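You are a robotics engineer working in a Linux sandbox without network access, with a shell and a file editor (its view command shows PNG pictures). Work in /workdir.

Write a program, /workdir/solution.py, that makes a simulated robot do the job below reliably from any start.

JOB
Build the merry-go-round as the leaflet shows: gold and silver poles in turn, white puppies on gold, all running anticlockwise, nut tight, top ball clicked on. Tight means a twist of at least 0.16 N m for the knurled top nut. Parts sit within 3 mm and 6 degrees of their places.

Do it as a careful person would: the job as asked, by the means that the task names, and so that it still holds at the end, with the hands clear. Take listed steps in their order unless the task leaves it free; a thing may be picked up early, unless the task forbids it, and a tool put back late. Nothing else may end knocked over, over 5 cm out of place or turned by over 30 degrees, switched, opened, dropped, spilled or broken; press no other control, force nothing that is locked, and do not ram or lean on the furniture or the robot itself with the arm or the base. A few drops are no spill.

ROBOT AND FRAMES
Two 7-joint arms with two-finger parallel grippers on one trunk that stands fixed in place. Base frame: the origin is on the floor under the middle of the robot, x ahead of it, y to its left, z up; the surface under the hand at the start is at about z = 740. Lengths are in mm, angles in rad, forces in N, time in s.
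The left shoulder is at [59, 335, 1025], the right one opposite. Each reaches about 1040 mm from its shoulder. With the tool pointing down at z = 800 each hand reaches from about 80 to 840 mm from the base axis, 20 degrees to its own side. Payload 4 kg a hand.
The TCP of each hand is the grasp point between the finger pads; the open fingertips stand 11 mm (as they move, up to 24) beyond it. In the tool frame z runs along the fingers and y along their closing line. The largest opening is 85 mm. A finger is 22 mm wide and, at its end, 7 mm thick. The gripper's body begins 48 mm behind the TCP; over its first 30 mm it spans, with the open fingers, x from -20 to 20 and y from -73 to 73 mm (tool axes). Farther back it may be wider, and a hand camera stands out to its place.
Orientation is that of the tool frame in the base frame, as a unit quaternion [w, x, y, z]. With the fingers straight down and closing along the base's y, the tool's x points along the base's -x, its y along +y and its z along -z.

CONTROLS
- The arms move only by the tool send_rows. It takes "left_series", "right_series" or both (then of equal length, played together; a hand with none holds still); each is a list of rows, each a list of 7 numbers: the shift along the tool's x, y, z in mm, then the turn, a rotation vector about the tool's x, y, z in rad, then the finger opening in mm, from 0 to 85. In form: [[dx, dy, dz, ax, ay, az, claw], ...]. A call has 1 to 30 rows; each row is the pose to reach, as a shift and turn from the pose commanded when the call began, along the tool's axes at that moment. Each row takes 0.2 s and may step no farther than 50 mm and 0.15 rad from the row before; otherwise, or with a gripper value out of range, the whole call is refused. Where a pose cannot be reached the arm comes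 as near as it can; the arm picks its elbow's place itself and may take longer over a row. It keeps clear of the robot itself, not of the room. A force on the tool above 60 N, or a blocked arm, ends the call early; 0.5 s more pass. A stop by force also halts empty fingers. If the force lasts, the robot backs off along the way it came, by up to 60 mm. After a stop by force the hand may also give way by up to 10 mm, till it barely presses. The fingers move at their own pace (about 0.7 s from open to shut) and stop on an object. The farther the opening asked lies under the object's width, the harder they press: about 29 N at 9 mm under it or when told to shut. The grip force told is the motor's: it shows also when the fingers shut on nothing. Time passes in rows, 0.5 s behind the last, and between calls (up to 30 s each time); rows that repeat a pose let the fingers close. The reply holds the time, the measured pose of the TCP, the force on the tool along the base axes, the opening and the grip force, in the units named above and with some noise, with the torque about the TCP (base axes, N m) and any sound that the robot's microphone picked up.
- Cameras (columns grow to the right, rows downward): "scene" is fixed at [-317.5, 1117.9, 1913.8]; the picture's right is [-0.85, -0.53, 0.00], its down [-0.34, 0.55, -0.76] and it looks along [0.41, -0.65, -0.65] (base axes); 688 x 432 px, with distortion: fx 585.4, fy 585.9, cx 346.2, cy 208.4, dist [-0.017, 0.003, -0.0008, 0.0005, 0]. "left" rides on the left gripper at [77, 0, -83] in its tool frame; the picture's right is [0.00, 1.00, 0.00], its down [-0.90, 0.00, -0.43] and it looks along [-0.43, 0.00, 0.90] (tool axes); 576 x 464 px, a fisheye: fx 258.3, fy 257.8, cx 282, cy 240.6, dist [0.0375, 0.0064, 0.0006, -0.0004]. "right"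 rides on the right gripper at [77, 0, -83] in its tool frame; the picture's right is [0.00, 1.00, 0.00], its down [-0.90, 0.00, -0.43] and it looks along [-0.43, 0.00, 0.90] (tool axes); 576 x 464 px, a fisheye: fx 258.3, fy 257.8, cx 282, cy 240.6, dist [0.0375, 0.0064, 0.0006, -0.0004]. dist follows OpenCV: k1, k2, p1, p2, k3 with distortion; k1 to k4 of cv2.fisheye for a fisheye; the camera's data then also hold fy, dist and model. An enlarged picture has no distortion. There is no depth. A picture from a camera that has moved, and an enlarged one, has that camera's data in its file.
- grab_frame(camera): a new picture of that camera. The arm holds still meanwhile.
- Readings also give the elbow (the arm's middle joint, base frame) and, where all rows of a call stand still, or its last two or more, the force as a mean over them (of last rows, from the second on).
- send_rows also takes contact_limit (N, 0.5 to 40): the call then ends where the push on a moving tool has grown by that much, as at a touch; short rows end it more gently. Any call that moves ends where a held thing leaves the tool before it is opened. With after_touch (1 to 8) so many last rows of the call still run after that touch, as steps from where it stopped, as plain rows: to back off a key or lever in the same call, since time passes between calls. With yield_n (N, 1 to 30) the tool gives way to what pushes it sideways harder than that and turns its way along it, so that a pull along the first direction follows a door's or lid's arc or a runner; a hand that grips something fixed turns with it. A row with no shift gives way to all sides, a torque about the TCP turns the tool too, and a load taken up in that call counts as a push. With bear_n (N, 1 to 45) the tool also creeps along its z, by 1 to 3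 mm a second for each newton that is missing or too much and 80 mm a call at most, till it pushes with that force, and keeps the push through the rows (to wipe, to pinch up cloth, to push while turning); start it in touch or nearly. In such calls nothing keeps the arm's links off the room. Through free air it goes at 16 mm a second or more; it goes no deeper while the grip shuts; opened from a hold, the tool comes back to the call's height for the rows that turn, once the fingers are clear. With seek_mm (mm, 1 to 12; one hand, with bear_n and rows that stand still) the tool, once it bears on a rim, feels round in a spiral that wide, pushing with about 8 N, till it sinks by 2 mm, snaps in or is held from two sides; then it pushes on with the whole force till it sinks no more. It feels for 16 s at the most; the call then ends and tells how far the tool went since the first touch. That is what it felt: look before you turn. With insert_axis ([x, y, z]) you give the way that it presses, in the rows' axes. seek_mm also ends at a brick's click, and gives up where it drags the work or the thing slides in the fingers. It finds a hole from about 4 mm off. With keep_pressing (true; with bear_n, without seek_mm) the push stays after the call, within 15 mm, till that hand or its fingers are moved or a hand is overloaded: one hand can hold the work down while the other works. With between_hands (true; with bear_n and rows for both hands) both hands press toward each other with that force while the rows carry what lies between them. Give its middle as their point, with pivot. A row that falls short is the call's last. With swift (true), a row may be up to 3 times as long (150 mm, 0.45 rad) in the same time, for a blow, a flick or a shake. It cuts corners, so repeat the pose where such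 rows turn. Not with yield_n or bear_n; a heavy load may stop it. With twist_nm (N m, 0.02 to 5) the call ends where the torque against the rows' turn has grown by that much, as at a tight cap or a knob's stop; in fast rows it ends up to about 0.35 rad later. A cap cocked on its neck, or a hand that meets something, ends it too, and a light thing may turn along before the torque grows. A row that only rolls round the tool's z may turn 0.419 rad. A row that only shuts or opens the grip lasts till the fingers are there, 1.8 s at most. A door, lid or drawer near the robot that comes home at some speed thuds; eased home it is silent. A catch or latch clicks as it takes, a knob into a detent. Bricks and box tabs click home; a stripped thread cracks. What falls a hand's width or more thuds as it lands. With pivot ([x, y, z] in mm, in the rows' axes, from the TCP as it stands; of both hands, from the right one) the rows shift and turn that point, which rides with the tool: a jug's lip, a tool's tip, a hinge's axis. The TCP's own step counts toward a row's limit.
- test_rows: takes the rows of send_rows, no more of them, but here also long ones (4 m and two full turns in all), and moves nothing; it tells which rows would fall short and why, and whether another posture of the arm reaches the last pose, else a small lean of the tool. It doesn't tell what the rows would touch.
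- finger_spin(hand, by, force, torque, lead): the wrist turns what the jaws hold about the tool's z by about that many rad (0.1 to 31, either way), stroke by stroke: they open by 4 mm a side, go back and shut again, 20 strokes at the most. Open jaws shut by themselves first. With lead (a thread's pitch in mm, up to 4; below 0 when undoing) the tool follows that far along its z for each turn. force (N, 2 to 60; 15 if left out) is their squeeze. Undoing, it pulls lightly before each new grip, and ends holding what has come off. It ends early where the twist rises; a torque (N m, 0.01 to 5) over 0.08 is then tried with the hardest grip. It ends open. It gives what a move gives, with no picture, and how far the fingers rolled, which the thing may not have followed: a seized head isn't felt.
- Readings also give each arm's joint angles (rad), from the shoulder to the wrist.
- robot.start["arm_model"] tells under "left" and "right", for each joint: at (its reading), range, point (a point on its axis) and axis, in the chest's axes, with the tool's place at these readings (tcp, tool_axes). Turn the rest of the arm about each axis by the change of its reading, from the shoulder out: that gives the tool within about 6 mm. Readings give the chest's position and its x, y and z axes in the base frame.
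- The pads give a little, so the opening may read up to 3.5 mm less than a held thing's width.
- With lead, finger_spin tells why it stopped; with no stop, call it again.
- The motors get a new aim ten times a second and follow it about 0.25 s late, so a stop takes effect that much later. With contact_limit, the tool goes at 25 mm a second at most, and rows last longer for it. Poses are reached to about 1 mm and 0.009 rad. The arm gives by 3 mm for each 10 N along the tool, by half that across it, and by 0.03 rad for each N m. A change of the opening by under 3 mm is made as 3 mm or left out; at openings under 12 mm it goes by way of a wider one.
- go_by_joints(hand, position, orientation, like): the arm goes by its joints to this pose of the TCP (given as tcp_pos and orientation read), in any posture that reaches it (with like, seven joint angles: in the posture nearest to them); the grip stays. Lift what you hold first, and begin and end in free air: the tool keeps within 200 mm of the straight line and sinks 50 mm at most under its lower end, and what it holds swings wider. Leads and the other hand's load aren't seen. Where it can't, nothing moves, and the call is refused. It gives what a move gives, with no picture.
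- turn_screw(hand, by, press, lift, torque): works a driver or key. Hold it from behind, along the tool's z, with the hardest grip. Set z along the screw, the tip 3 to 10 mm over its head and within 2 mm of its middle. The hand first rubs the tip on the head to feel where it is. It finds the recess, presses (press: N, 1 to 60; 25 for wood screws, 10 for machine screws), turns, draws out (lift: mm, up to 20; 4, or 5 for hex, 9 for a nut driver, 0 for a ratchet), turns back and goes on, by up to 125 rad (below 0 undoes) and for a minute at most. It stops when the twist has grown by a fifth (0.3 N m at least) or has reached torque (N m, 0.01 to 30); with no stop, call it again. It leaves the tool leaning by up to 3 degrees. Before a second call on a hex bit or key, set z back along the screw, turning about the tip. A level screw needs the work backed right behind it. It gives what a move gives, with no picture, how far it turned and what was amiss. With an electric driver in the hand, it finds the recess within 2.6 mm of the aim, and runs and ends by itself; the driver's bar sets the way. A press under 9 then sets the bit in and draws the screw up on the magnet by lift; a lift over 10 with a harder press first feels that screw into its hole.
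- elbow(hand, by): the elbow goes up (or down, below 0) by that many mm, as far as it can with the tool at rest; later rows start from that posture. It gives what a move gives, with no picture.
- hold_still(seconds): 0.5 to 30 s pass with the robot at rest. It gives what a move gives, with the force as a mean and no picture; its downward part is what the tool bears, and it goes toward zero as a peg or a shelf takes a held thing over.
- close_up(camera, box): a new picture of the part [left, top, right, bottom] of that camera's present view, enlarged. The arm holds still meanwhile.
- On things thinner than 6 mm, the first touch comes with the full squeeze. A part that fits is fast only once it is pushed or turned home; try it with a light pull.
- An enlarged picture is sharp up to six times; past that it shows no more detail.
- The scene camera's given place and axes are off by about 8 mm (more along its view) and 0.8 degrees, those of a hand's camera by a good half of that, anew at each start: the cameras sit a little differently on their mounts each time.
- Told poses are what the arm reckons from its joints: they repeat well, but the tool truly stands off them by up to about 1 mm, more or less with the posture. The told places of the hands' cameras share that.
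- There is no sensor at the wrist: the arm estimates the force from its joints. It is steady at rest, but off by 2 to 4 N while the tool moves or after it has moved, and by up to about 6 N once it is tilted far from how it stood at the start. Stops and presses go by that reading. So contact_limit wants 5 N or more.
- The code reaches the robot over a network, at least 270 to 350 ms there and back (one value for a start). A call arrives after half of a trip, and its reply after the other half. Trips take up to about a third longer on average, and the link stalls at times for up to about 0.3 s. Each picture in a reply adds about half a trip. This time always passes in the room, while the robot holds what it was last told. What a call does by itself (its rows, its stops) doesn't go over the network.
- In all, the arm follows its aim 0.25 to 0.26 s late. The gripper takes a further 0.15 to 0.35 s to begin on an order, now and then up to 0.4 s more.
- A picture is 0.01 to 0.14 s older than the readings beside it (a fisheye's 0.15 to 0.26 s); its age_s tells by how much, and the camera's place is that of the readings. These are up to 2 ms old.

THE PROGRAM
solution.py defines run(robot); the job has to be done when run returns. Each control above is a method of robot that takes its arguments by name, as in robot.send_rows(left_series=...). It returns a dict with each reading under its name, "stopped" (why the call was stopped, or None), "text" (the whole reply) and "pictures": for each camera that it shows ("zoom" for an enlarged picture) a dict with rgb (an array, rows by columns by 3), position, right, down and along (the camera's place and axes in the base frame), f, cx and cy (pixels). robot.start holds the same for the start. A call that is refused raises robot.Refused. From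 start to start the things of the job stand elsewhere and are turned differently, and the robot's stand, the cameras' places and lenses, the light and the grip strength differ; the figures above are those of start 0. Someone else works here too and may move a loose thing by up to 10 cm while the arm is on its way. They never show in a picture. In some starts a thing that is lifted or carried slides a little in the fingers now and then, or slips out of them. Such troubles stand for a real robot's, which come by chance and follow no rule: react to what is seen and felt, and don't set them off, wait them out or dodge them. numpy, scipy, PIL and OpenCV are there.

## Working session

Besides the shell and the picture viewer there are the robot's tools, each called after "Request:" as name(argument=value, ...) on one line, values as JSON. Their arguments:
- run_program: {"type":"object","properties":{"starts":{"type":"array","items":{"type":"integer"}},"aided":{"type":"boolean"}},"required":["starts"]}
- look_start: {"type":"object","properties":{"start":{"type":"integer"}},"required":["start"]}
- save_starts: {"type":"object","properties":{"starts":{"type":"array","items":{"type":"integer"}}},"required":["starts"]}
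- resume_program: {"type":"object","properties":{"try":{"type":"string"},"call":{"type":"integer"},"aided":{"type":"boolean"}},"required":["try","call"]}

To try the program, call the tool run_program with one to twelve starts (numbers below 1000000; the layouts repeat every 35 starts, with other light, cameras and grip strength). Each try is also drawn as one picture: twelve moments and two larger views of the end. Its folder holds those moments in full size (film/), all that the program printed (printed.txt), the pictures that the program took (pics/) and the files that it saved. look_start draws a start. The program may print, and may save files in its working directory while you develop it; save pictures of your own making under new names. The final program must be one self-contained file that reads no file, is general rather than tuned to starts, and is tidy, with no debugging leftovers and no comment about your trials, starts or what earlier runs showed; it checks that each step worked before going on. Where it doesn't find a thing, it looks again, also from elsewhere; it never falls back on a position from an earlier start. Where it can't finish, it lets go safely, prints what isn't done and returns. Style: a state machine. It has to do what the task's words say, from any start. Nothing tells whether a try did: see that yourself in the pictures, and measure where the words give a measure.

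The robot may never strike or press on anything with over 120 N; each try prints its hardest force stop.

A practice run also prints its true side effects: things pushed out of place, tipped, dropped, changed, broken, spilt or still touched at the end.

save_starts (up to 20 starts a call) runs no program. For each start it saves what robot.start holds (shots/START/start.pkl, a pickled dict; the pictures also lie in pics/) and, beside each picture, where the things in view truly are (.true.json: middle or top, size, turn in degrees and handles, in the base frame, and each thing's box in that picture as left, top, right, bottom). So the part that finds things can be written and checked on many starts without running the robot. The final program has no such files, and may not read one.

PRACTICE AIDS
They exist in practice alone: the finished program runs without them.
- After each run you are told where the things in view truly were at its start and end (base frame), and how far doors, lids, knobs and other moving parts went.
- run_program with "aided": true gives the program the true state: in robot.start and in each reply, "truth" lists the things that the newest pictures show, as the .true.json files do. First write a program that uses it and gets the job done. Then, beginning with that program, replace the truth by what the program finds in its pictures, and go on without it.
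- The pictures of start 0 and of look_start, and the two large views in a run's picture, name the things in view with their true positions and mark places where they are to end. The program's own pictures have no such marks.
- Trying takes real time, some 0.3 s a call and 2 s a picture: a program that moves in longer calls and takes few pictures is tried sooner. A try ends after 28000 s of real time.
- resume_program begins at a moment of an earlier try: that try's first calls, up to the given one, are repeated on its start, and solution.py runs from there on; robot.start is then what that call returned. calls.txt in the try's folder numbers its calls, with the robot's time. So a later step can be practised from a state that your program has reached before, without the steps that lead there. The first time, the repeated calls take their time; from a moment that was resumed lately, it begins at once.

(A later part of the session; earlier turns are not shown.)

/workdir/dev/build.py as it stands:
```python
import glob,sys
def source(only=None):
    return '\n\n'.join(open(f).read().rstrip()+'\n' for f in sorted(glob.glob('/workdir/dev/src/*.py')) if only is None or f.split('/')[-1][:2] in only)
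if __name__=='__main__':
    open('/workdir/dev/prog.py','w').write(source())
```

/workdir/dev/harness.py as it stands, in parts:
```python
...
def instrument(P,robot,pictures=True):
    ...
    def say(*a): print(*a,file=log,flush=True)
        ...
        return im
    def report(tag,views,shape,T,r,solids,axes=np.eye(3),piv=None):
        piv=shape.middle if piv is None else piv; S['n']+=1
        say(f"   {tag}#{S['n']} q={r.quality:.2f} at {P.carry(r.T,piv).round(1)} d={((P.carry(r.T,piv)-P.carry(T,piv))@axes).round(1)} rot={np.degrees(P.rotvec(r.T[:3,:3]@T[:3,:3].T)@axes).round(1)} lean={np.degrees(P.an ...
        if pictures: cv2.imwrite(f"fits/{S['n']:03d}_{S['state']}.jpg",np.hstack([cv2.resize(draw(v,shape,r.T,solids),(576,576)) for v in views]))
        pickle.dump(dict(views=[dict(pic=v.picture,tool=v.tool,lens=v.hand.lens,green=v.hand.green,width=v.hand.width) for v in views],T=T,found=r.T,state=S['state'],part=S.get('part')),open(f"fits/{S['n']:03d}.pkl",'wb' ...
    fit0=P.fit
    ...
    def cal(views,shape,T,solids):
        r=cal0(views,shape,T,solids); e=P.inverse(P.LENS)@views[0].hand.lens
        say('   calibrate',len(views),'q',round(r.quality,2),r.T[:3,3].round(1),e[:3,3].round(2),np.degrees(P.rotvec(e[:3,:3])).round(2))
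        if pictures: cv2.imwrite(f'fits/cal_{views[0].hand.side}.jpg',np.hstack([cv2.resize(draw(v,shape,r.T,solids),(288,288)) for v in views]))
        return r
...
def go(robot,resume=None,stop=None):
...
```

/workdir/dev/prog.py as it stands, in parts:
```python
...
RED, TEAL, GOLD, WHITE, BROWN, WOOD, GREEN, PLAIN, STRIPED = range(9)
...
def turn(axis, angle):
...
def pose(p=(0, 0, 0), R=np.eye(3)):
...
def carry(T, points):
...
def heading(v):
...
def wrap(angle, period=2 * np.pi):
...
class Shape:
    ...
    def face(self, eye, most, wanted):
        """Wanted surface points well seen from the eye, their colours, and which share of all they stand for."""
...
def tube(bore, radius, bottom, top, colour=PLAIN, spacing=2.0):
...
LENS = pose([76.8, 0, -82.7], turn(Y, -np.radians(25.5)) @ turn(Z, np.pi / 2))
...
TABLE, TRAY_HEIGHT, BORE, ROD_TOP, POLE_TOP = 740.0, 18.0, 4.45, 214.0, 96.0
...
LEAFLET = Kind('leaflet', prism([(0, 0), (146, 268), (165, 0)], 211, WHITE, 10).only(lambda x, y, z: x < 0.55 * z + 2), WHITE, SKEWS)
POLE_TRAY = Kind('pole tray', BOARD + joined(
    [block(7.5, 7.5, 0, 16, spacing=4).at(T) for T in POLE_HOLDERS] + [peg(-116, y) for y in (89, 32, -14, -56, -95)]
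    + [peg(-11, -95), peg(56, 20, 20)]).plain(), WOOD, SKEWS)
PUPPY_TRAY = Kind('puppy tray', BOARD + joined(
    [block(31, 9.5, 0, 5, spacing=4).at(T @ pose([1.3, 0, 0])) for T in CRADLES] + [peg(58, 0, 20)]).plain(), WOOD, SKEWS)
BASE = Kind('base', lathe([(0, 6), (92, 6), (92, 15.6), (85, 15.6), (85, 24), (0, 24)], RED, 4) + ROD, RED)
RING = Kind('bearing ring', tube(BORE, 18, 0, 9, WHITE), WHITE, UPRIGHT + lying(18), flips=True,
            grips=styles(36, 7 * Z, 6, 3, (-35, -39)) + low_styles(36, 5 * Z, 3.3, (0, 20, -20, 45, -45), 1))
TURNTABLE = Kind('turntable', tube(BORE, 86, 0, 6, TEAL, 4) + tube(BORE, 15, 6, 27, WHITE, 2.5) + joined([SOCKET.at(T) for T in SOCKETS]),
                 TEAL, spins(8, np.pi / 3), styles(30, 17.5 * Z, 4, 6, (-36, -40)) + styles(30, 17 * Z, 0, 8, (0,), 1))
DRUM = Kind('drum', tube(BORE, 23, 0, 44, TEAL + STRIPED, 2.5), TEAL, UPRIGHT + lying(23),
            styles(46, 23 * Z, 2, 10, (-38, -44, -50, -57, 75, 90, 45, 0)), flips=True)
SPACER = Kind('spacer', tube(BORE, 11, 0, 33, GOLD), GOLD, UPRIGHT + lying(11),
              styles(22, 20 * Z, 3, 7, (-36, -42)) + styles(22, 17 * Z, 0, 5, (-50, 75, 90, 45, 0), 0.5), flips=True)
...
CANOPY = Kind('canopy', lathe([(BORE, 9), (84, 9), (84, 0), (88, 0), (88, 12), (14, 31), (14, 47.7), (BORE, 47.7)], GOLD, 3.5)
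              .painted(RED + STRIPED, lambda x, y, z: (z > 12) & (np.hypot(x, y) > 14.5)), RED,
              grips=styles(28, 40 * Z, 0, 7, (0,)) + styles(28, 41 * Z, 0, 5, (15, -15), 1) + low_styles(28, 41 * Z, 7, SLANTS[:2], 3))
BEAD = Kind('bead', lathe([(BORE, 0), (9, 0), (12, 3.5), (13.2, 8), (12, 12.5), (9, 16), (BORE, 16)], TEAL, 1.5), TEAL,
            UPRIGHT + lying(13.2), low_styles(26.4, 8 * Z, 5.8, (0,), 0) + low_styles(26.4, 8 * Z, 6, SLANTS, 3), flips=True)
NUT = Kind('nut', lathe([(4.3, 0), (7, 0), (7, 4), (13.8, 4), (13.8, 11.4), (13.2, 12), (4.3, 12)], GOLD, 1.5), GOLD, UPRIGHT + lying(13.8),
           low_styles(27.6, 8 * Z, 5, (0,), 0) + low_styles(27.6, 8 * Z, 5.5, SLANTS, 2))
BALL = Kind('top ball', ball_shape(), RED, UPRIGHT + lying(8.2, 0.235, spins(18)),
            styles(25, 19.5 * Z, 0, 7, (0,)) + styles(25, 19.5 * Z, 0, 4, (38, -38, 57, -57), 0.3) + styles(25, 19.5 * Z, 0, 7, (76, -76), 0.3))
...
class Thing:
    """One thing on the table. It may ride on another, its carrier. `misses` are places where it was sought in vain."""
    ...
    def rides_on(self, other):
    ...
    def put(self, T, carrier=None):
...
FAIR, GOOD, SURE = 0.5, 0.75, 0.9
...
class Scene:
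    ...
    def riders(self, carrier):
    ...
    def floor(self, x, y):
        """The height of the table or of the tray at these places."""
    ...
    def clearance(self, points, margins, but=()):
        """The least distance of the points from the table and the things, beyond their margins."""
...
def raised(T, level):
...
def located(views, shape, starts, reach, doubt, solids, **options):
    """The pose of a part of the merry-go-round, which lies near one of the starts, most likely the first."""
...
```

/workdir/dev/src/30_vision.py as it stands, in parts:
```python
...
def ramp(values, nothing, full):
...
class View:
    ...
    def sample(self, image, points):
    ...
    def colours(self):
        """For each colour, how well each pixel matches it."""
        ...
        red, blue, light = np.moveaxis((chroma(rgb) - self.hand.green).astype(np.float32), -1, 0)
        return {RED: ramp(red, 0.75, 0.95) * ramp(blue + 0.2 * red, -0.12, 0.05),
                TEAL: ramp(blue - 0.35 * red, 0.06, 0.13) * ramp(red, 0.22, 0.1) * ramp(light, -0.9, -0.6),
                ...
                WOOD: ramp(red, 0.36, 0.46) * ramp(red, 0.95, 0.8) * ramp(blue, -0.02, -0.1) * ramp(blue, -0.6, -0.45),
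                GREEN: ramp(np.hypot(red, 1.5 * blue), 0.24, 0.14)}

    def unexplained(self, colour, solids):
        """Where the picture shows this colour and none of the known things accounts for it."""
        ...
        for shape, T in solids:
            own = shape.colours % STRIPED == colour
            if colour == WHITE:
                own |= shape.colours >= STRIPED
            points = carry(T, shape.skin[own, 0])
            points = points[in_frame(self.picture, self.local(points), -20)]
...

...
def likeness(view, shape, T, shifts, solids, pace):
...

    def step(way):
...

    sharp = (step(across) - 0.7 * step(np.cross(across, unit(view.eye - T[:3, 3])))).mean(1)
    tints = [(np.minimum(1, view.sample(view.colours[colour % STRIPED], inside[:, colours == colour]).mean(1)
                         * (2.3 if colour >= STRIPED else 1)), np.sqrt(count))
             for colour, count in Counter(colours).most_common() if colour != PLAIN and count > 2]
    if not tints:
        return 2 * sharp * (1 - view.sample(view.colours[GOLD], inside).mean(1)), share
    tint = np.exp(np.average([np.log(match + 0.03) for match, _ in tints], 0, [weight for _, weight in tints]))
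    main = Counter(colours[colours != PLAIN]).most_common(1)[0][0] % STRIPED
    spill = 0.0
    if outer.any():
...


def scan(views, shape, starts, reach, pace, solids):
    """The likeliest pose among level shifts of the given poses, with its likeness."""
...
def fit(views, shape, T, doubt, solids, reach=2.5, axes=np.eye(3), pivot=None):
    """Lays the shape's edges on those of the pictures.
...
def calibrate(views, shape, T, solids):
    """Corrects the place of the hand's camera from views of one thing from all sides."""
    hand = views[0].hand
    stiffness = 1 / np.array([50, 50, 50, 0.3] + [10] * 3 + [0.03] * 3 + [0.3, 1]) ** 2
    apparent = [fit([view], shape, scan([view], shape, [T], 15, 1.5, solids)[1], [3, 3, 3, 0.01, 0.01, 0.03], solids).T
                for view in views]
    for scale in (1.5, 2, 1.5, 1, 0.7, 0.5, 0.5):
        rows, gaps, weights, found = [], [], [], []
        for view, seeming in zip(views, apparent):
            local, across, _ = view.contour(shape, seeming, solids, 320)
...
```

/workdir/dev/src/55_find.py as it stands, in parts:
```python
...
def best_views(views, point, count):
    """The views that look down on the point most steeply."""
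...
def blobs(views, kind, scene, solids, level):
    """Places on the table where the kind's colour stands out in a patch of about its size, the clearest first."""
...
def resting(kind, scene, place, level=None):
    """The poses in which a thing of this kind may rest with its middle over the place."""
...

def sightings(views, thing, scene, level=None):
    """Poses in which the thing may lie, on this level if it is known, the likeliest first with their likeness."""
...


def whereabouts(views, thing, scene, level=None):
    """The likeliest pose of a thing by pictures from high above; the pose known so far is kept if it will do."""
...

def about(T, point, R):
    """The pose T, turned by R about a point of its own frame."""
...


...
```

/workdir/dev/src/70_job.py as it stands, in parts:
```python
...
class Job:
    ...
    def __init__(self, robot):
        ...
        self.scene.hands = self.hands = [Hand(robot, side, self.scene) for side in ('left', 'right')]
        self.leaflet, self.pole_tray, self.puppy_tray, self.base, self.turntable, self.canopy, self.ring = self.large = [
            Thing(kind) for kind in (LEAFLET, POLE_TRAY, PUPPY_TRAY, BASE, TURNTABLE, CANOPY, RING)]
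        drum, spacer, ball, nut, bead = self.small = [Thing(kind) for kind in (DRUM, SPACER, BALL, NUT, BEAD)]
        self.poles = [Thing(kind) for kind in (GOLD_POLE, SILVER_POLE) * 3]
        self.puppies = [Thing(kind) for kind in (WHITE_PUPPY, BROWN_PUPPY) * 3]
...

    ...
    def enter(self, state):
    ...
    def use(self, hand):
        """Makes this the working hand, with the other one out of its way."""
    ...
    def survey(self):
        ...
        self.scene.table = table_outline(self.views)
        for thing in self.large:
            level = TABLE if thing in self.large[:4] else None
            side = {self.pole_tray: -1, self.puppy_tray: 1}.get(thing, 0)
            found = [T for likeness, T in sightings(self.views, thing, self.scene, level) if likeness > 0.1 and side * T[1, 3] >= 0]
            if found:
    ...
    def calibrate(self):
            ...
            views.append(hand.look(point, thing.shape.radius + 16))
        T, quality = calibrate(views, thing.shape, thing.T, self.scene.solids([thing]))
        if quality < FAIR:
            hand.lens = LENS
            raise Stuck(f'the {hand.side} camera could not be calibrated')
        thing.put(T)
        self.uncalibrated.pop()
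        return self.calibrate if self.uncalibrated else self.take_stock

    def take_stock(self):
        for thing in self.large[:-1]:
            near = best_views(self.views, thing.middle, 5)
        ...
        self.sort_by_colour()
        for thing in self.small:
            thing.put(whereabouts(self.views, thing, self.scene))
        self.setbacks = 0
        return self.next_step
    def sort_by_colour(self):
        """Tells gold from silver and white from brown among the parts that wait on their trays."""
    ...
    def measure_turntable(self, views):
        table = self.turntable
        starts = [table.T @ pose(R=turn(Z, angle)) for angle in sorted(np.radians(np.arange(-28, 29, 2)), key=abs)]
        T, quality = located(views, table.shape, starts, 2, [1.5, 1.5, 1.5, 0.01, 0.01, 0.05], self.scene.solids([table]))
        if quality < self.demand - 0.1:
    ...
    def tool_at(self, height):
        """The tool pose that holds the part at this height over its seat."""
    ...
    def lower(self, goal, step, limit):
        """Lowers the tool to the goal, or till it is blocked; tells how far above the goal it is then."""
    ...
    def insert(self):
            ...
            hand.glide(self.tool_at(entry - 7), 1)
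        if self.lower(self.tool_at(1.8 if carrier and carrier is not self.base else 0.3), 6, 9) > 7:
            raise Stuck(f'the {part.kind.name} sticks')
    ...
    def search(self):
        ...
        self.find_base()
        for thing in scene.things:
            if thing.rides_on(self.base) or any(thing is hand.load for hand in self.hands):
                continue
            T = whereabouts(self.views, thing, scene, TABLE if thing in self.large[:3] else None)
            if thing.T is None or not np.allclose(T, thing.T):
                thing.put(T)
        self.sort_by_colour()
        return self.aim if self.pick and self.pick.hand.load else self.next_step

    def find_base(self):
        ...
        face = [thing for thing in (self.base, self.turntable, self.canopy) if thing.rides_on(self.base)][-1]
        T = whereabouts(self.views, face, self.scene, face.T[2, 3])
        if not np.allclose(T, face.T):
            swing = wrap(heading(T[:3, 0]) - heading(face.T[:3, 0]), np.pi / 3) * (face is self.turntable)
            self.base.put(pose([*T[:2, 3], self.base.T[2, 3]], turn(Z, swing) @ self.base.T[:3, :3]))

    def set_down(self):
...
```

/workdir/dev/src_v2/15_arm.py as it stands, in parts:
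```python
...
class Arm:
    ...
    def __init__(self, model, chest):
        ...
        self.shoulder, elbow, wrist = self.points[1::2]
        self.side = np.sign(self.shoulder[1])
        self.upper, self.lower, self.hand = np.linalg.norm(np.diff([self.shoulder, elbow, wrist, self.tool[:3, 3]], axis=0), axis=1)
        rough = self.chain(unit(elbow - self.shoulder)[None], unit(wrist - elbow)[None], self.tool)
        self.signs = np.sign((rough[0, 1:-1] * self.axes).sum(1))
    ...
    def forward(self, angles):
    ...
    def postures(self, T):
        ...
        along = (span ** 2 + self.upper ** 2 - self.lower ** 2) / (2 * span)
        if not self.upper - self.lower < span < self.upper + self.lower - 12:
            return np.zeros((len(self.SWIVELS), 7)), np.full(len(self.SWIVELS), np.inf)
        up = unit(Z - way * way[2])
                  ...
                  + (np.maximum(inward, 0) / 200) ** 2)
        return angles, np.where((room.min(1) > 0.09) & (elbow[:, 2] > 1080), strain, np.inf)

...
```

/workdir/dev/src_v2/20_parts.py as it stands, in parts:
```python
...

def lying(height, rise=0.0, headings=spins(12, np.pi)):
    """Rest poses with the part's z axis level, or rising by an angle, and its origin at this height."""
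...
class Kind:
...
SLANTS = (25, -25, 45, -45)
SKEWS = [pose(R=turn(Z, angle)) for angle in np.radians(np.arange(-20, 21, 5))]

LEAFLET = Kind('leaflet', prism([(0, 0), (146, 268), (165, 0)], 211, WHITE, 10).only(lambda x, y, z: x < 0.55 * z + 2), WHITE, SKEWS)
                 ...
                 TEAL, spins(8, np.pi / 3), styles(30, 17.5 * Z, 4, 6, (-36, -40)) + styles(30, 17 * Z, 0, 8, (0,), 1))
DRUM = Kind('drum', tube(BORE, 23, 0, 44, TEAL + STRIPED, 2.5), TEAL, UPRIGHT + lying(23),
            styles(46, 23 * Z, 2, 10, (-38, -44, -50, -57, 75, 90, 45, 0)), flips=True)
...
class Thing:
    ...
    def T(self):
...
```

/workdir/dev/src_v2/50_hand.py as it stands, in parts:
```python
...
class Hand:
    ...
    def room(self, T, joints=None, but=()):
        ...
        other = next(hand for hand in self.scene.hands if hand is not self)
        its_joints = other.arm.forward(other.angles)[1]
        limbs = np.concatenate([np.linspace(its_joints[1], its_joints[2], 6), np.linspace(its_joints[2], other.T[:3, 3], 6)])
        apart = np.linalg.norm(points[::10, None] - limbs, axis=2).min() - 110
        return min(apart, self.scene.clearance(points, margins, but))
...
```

```bash
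cd /workdir; ls runs/024_start0/film | head -20; python3 dev/mont.py dev/m1.png 2 1.2 $(ls runs/024_start0/film/* | sed -n '2p;5p'); grep -n "pick\|stuck" runs/024_start0/log.txt | head; python3 dev/sl.py runs/024_start0 | head -12 | cut -c1-600
```

```text
00_0s.png
01_30s.png
02_90s.png
03_115s.png
04_158s.png
05_235s.png
06_318s.png
07_401s.png
08_503s.png
09_624s.png
10_833s.png
11_1005s.png
16:   pick left tilt 39 yaw 25 open 50 cost 7.27
21:   travel stuck the left arm finds no way stuck_93.pkl
34:   pick left tilt 39 yaw 26 open 50 cost 7.2
39:   travel stuck the left arm finds no way stuck_145.pkl
51:   pick left tilt 39 yaw 27 open 50 cost 6.88
56:   travel stuck the left arm finds no way stuck_190.pkl
68:   pick left tilt 39 yaw 27 open 50 cost 6.96
69:   travel stuck the left arm has no free way stuck_228.pkl
81:   pick left tilt 39 yaw 27 open 50 cost 7.39
85:   travel stuck the left arm finds no way stuck_278.pkl
===== runs/024_start0

[0 0s] bearing ring:
    calibrate 8 q 0.77 [ 269.5 -254.   755.8] [ 3.07 -1.08  3.76] [-0.44 -0.78 -0.5 ]
   
    calibrate 8 q 0.91 [443.1 260.  756.4] [3.4  1.39 9.54] [ 0.02  0.13 -0.14]
   
    [('leaflet', [666, 1, 875]), ('pole tray', [387, -239, 759]), ('puppy tray', [386, 261, 759]), ('base', [438, 12, 850]), ('turntable', [444, 261, 770]), ('canopy', [443, -221, 782]), ('bearing ring', [270, -254, 760]), ('drum', [220, -63, 763]), ('spacer', [270, -207, 774]), ('top ball', [307, -392, 752]), ('nut', [422, -349, 764]), ('bead', [412, -401, 748])]
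   
[78 184s] bearing ring: l1:.93/2.4 {88 None {} left hand would fall short: row 2 (row 2: the arm would meet the other arm; short by 49.0 mm and 0.297 rad; no clear posture reaches the last  z} m2:.98/1.9 (L t39 y25) {92 None {} left hand would fall short: row 1, 2 (row 1: the arm would meet the other arm; short by 36.0 mm and 0.244 rad; no clear posture reaches the la z} REF REF REF
    travel stuck the left arm finds no way stuck_93.pkl
   
```

View /workdir/dev/m1.png

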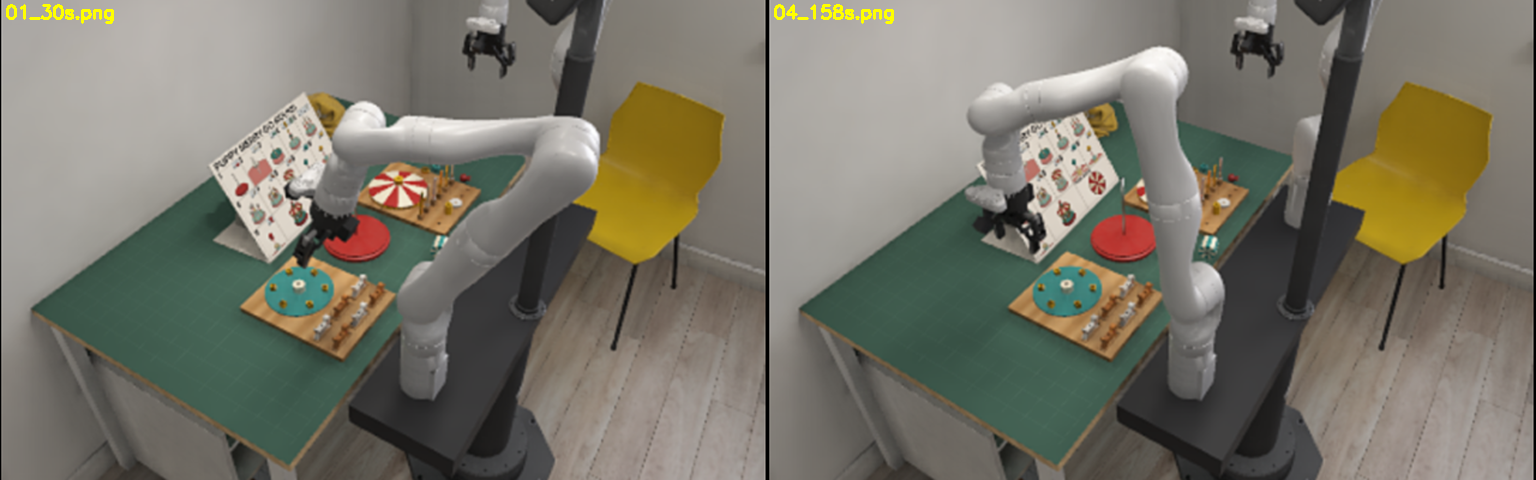

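```bash
cd /workdir/dev; python3 - <<'E'
def edit(f,*pairs):
    s=open('src/'+f).read()
    for a,b in pairs:
        assert s.count(a)==1,(f,a,s.count(a))
        s=s.replace(a,b)
    open('src/'+f,'w').write(s)
edit('15_arm.py',
("""        self.side = np.sign(self.shoulder[1])
""","""        self.side = np.sign(self.shoulder[1])
        self.columns = np.array([self.shoulder, self.shoulder * [1, -1, 1], chest[:3, 3]])[:, :2]
"""),
("""        if not self.upper - self.lower < span < self.upper + self.lower - 12:
""","""        if not self.upper - self.lower < span < self.upper + self.lower - 12 or np.linalg.norm(self.columns - wrist[:2], axis=1).min() < 165:
"""),
("""        return angles, np.where((room.min(1) > 0.09) & (elbow[:, 2] > 1080), strain, np.inf)""",
"""        free = (elbow[:, 2] > 1080) & (np.linalg.norm(elbow[:, :2] - self.columns[2], axis=1) > 130)
        return angles, np.where((room.min(1) > 0.09) & free, strain, np.inf)"""))
edit('50_hand.py',
("""        its_joints = other.arm.forward(other.angles)[1]
        limbs = np.concatenate([np.linspace(its_joints[1], its_joints[2], 6), np.linspace(its_joints[2], other.T[:3, 3], 6)])
""","""        corners = [other.arm.shoulder - 250 * Z, *other.arm.forward(other.angles)[1], other.T[:3, 3]]
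        limbs = np.concatenate([np.linspace(start, end, 6) for start, end in itertools.pairwise(corners)])
"""))
edit('20_parts.py',
("DRUM = Kind('drum', tube(BORE, 23, 0, 44, TEAL + STRIPED, 2.5), TEAL,","DRUM = Kind('drum', tube(BORE, 23, 0, 44, TEAL + STRIPED, 2.5), TEAL + STRIPED,"))
edit('30_vision.py',
("""        return {RED: ramp""","""        maps = {RED: ramp"""),
("""                GREEN: ramp(np.hypot(red, 1.5 * blue), 0.24, 0.14)}
""","""                GREEN: ramp(np.hypot(red, 1.5 * blue), 0.24, 0.14)}
        return maps | {colour + STRIPED: np.maximum(maps[colour], maps[WHITE]) for colour in (RED, TEAL)}
"""),
("""            own = shape.colours % STRIPED == colour
            if colour == WHITE:
                own |= shape.colours >= STRIPED
""","""            own = shape.colours % STRIPED == colour % STRIPED
            if colour == WHITE or colour >= STRIPED:
                own |= (shape.colours == WHITE) | (shape.colours >= STRIPED)
"""),
("""    sharp = (step(across)""","""    def match(colour):
        def mean(colour_map):
            return view.sample(view.colours[colour_map], inside[:, colours == colour]).mean(1)
        if colour < STRIPED:
            return mean(colour)
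        return ramp(mean(colour), 0, 0.7) * ramp(mean(colour - STRIPED), -0.03, 0.1) * ramp(mean(WHITE), -0.02, 0.2)

    sharp = (step(across)"""),
("""    tints = [(np.minimum(1, view.sample(view.colours[colour % STRIPED], inside[:, colours == colour]).mean(1)
                         * (2.3 if colour >= STRIPED else 1)), np.sqrt(count))
             for colour, count in Counter(colours).most_common() if colour != PLAIN and count > 2]
""","""    tints = [(match(colour), np.sqrt(count)) for colour, count in Counter(colours).items() if colour != PLAIN and count > 2]
"""),
("np.average([np.log(match + 0.03) for match, _ in tints]","np.average([np.log(share + 0.03) for share, _ in tints]"),
("most_common(1)[0][0] % STRIPED\n","most_common(1)[0][0]\n"),
('''    """Corrects the place of the hand's camera from views of one thing from all sides."""
    hand = views[0].hand
    stiffness = 1 / np.array([50, 50, 50, 0.3] + [10] * 3 + [0.03] * 3 + [0.3, 1]) ** 2
    apparent = [fit([view], shape, scan([view], shape, [T], 15, 1.5, solids)[1], [3, 3, 3, 0.01, 0.01, 0.03], solids).T
                for view in views]
''','''    """Corrects the place of the hand's camera from views from all sides of one thing, whose height is known."""
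    hand = views[0].hand
    stiffness = 1 / np.array([50, 50, 0.01, 0.3] + [10] * 3 + [0.03] * 3 + [0.3, 1]) ** 2
    apparent = []
    for view in views:
        rough = scan([view], shape, [T], 15, 1.5, solids)[1]
        rough = scan([view], shape, [rough @ skew for skew in skews(10, 2.5)], 3, 1, solids)[1]
        apparent.append(fit([view], shape, rough, [3, 3, 3, 0.01, 0.01, 0.03], solids).T)
'''),
("""        rows, gaps, weights, found = [], [], [], []
        for view, seeming in zip(views, apparent):""","""        rows, gaps, weights, found = [], [], [], []
        for view, seeming in zip(views, apparent):"""))
edit('20_parts.py',
("""def lying(""","""def skews(most, pace):
    \"\"\"Turns about z to either side by up to so many degrees, the smallest first.\"\"\"
    return [pose(R=turn(Z, np.radians(angle))) for angle in sorted(np.arange(-most, most + 1, pace), key=abs)]


def lying("""),
("SKEWS = [pose(R=turn(Z, angle)) for angle in np.radians(np.arange(-20, 21, 5))]\n","SKEWS = skews(20, 5)\n"))
edit('70_job.py',
("starts = [table.T @ pose(R=turn(Z, angle)) for angle in sorted(np.radians(np.arange(-28, 29, 2)), key=abs)]\n        T, quality = located(views, table.shape, starts, 2, [1.5, 1.5, 1.5, 0.01, 0.01, 0.05], self.scene.solids([table]))",
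 "T, quality = located(views, table.shape, [table.T @ skew for skew in skews(28, 2)], 2, [1.5, 1.5, 1.5, 0.01, 0.01, 0.05],\n                             self.scene.solids([table]))"))
E
cat > ed.py <<'E'
def edit(f,*pairs):
    s=open('/workdir/dev/src/'+f).read()
    for a,b in pairs:
        assert s.count(a)==1,(f,a,s.count(a))
        s=s.replace(a,b)
    open('/workdir/dev/src/'+f,'w').write(s)
def between(f,start,end,new):
    s=open('/workdir/dev/src/'+f).read(); assert s.count(start)==1,(start,s.count(start)); i=s.index(start); j=s.index(end,i+1) if end else len(s)
    open('/workdir/dev/src/'+f,'w').write(s[:i]+new+s[j:])
E
python3 build.py; python3 t15.py 024_start14 78 drum bead;  python3 t15.py 024_start5 138 drum "bearing ring"; python3 t15.py 024_start1 78 drum;python3 t15.py 024_start0 78 drum
```

```text
drum blobs [[456, -407, 765], [364, -137, 783]]
    0.59 [ 365. -131.  780.] 0
    0.02 [ 456. -425.  762.] 0
3.824969530105591
bead blobs [[457, -411, 756]]
    0.66 [ 458. -413.  748.] 0
1.6040217876434326
drum blobs [[370, -125, 765], [370, -344, 783], [290, 530, 765]]
    0.85 [ 368. -126.  763.] 90
    0.15 [ 367. -327.  781.] 90
    0.03 [286. 521. 763.] 90
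3.937631607055664
bearing ring blobs [[370, -304, 767], [361, -124, 749], [284, 524, 749]]
    1.08 [ 370. -304.  762.] 0
    0.55 [ 367. -125.  758.] 90
    0.14 [292. 515. 758.] 90
3.3546628952026367
drum blobs [[399, -62, 765], [594, -350, 783]]
    0.74 [398. -64. 763.] 90
3.3282077312469482
drum blobs [[215, -62, 765], [410, -401, 765], [755, -200, 765], [738, 214, 765], [324, -223, 783]]
    0.75 [221. -63. 763.] 90
    0.04 [ 342. -226.  781.] 90
    0.02 [ 413. -414.  762.] 0
4.633549690246582
```

```bash
cd /workdir/dev; python3 - <<'E'
from ed import *
between('55_find.py','def sightings(','def about(','''def sightings(views, thing, scene, but, level=None):
    """Poses in which the thing may lie, on this level if it is known, the likeliest first with their likeness."""
    shape, solids = thing.shape, scene.solids(but)
    size = np.sort(shape.half)[1]
    pace, found = np.clip(size / 8, 2, 8), []
    for place in blobs(views, thing.kind, scene, solids, level):
        near = best_views(views, place, 3 if size < 50 else 5)
        if near:
            start = scan(near, shape, resting(thing.kind, scene, place, level), max(0.7 * size, 12), pace, solids)[1]
            T, quality = fit(near, shape, start, [5, 5, 3, 0.005, 0.005, 0.1], solids, 1.5 * pace)
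            T = raised(T, start[2, 3])
            if size > 50 or scene.clearance(carry(T, shape.skin[:, 0]), np.zeros(len(shape.skin)), but) > -9:
                found.append((scan(near, shape, [T], 2, 2, solids)[0] * (0.5 + 0.5 * quality), T))
    return sorted(found, key=lambda sighting: -sighting[0])


def presence(views, thing, scene):
    """How much the views look as if the thing were where it is thought to be."""
    if thing.T is None:
        return 0.0
    near = best_views(views, thing.middle, 3)
    return scan(near, thing.shape, [thing.T], 2, 2, scene.solids(scene.riders(thing)))[0] if near else 1.0


def find(views, things, scene, level=None):
    """Puts things where pictures from high above show them, the clearest first; a pose known so far is favoured."""
    but, options, taken = [rider for thing in things for rider in scene.riders(thing)], [], {}
    for thing in things:
        poses = [(1.5 * presence(views, thing, scene) + 0.08, thing.T)] if thing.T is not None else []
        for likeness, T in poses + [sighting for sighting in sightings(views, thing, scene, but, level) if sighting[0] > 0.04]:
            place = carry(T, thing.shape.middle)[:2]
            options.append((likeness * 0.4 ** sum(np.linalg.norm(place - miss[:2]) < 15 for miss in thing.misses), thing, T, place))
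    for _, thing, T, place in sorted(options, key=lambda option: -option[0]):
        if thing not in taken and all(np.linalg.norm(place - other) > 18 for other in taken.values()):
            taken[thing] = place
            if thing.T is None or not np.allclose(T, thing.T):
                thing.put(T)


''')
edit('70_job.py',
("""        self.leaflet, self.pole_tray, self.puppy_tray, self.base, self.turntable, self.canopy, self.ring = self.large = [
            Thing(kind) for kind in (LEAFLET, POLE_TRAY, PUPPY_TRAY, BASE, TURNTABLE, CANOPY, RING)]
        drum, spacer, ball, nut, bead = self.small = [Thing(kind) for kind in (DRUM, SPACER, BALL, NUT, BEAD)]
""","""        self.leaflet, self.pole_tray, self.puppy_tray, self.base, self.turntable, self.canopy = self.large = [
            Thing(kind) for kind in (LEAFLET, POLE_TRAY, PUPPY_TRAY, BASE, TURNTABLE, CANOPY)]
        self.ring, drum, spacer, ball, nut, bead = self.small = [Thing(kind) for kind in (RING, DRUM, SPACER, BALL, NUT, BEAD)]
"""),
("sightings(self.views, thing, self.scene, level) if likeness > 0.1","sightings(self.views, thing, self.scene, [thing], level) if likeness > 0.1"),
("""        for thing in self.large:
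            if thing.T is None:""","""        find(self.views, self.small[:2], self.scene)
        for thing in [*self.large, self.ring]:
            if thing.T is None:"""),
("""        T, quality = calibrate(views, thing.shape, thing.T, self.scene.solids([thing]))
        if quality < FAIR:
            hand.lens = LENS
""","""        T = pose([*point[:2], self.scene.floor(*point[:2])], turn(Z, heading(thing.T[:3, 0])))
        T, quality = calibrate(views, thing.shape, T, self.scene.solids([thing]))
        if quality < self.demand - 0.05:
            hand.lens = LENS
            thing.misses.append(point)
"""),
("""        thing.put(T)
        self.uncalibrated.pop()""","""        thing.put(T)
        thing.misses.clear()
        self.uncalibrated.pop()"""),
("for thing in self.large[:-1]:","for thing in self.large:"),
("""        for thing in self.small:
            thing.put(whereabouts(self.views, thing, self.scene))
""","""        self.small[1].put(None)
        find(self.views, self.small[1:], self.scene)
"""),
("""        for thing in scene.things:
            if thing.rides_on(self.base) or any(thing is hand.load for hand in self.hands):
                continue
            T = whereabouts(self.views, thing, scene, TABLE if thing in self.large[:3] else None)
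            if thing.T is None or not np.allclose(T, thing.T):
                thing.put(T)
        self.sort_by_colour()
""","""        loose = [thing for thing in scene.things if not thing.rides_on(self.base) and thing is not self.hand.load]
        for thing in self.large:
            if thing in loose and (thing.misses or presence(self.views, thing, scene) < 0.25):
                find(self.views, [thing], scene, TABLE if thing in self.large[:3] else None)
        muddled = any(len(thing.misses) > 1 for thing in self.small)
        find(self.views, [thing for thing in loose if thing not in self.large and (
            thing.misses or (muddled and thing in self.small) or presence(self.views, thing, scene) < 0.25)], scene)
        self.sort_by_colour()
"""),
("""        T = whereabouts(self.views, face, self.scene, face.T[2, 3])
        if not np.allclose(T, face.T):
            swing = wrap(heading(T[:3, 0]) - heading(face.T[:3, 0]), np.pi / 3) * (face is self.turntable)
            self.base.put(pose([*T[:2, 3], self.base.T[2, 3]], turn(Z, swing) @ self.base.T[:3, :3]))
""","""        base, before, carrier = self.base.T, face.T, face.carrier
        if self.base.misses or face.misses or presence(self.views, face, self.scene) < 0.25:
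            find(self.views, [face], self.scene, before[2, 3])
            after = face.T
            swing = wrap(heading(after[:3, 0]) - heading(before[:3, 0]), np.pi / 3) * (face is self.turntable)
            face.put(before, carrier)
            self.base.put(pose([*after[:2, 3], base[2, 3]], turn(Z, swing) @ base[:3, :3]))
"""),
("""        if self.lower(self.tool_at(1.8 if carrier and carrier is not self.base else 0.3), 6, 9) > 7:""",
 """        if self.lower(self.tool_at(1.8 if carrier and carrier is not self.base else 0.3), 6, 9) > (7 if entry > 20 else 3):"""))
s=open('harness.py').read()
s=s.replace("""T=T,found=r.T,state=S['state'],part=S.get('part')),open""","""T=T,found=r.T,state=S['state'],part=S.get('part'),tag=tag,shape=names.get(id(shape)),solids=[(names.get(id(a)),b) for a,b in solids],truth=S['truth']),open""")
s=s.replace("""    def report(tag,""","""    names={id(k.shape):k.name for k in vars(P).values() if isinstance(k,P.Kind)}; names[id(P.ROD_TIP)]='rod tip'
    def true_off(shape,T):
        th=S['truth'] or []; th=th['things'] if isinstance(th,dict) else th; pts=P.carry(T,shape.skin[:,0]); m=(pts.min(0)+pts.max(0))/2
        key=names.get(id(shape),'?').split()[-1].replace('spacer','column')
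        c=[np.array(t['centre'])-m for t in th if key in t['name']]
        return ' true-%s'%np.round(min(c,key=np.linalg.norm),1) if c else ''
    def report(tag,""")
s=s.replace("""P.Z)):.1f}")
        if pictures: cv2.imwrite(f"fits/{S['n']:03d}""","""P.Z)):.1f}"+true_off(shape,r.T))
        if pictures: cv2.imwrite(f"fits/{S['n']:03d}""")
s=s.replace("""        r=cal0(views,shape,T,solids); e=""","""        S['cal']=S.get('cal',0)+1
        pickle.dump(dict(views=[dict(pic=v.picture,tool=v.tool,lens=v.hand.lens,green=v.hand.green,width=v.hand.width) for v in views],T=T,shape=names.get(id(shape)),side=views[0].hand.side,solids=[(names.get(id(a)),b) for a,b in solids],truth=S['truth']),open(f"fits/cal{S['cal']}.pkl",'wb'))
        r=cal0(views,shape,T,solids); e=""")
s=s.replace("f'fits/cal_{views[0].hand.side}.jpg'","f\"fits/cal{S['cal']}.jpg\"")
open('harness.py','w').write(s)
E
python3 build.py; python3 -c "import prog"; grep -n "whereabouts" src/*; cat > ../solution.py <<'E'
import sys; sys.path.insert(0,'/workdir/dev')
import harness
def run(robot):
    import prog as P, numpy as np, time
    job=harness.go(robot,stop=lambda job,state: state==job.next_step); say=P.say; S=job.S
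    keep=[h.lens for h in job.hands]; ring,tt=job.ring,job.turntable; T0=job.base.T
    for h in job.hands[::-1]:
        h.lens=P.LENS; job.ring=job.turntable=job.base; job.uncalibrated=[h]
        try: job.calibrate()
        except Exception as e: say('base cal failed',e)
        job.base.put(T0); job.base.misses.clear()
    job.ring,job.turntable=ring,tt; job.uncalibrated=[]
    for h,l in zip(job.hands,keep): h.lens=l
    steps=job.steps
    for st in steps:
        if st.state!=job.choose or st.part not in job.small+[job.canopy]: continue
        job.steps=[st]; job.setbacks=job.passes=0; t0=time.process_time()
        r=job.enter(job.choose); say('   plan',round(time.process_time()-t0,1),'s detour' if len(job.steps)>1 else 's',job.pick and (job.pick.hand.side,round(job.pick.cost,1)))
        if r!=job.aim: continue
        try: job.use(job.pick.hand)
        except P.Stuck as e: say('use',e); continue
        r=job.enter(job.inspect); say('   ->',r and r.__name__)
    print('cpu',time.process_time(),'t',S['t'],'real',time.time()-S['t0'])
E
(nohup sh -c 'for i in $(seq 1 200); do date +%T; top -bn1 | sed -n "3p;4p;8,12p"; sleep 20; done' > /tmp/top.log 2>&1 &)
```

```text
(no output)
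```

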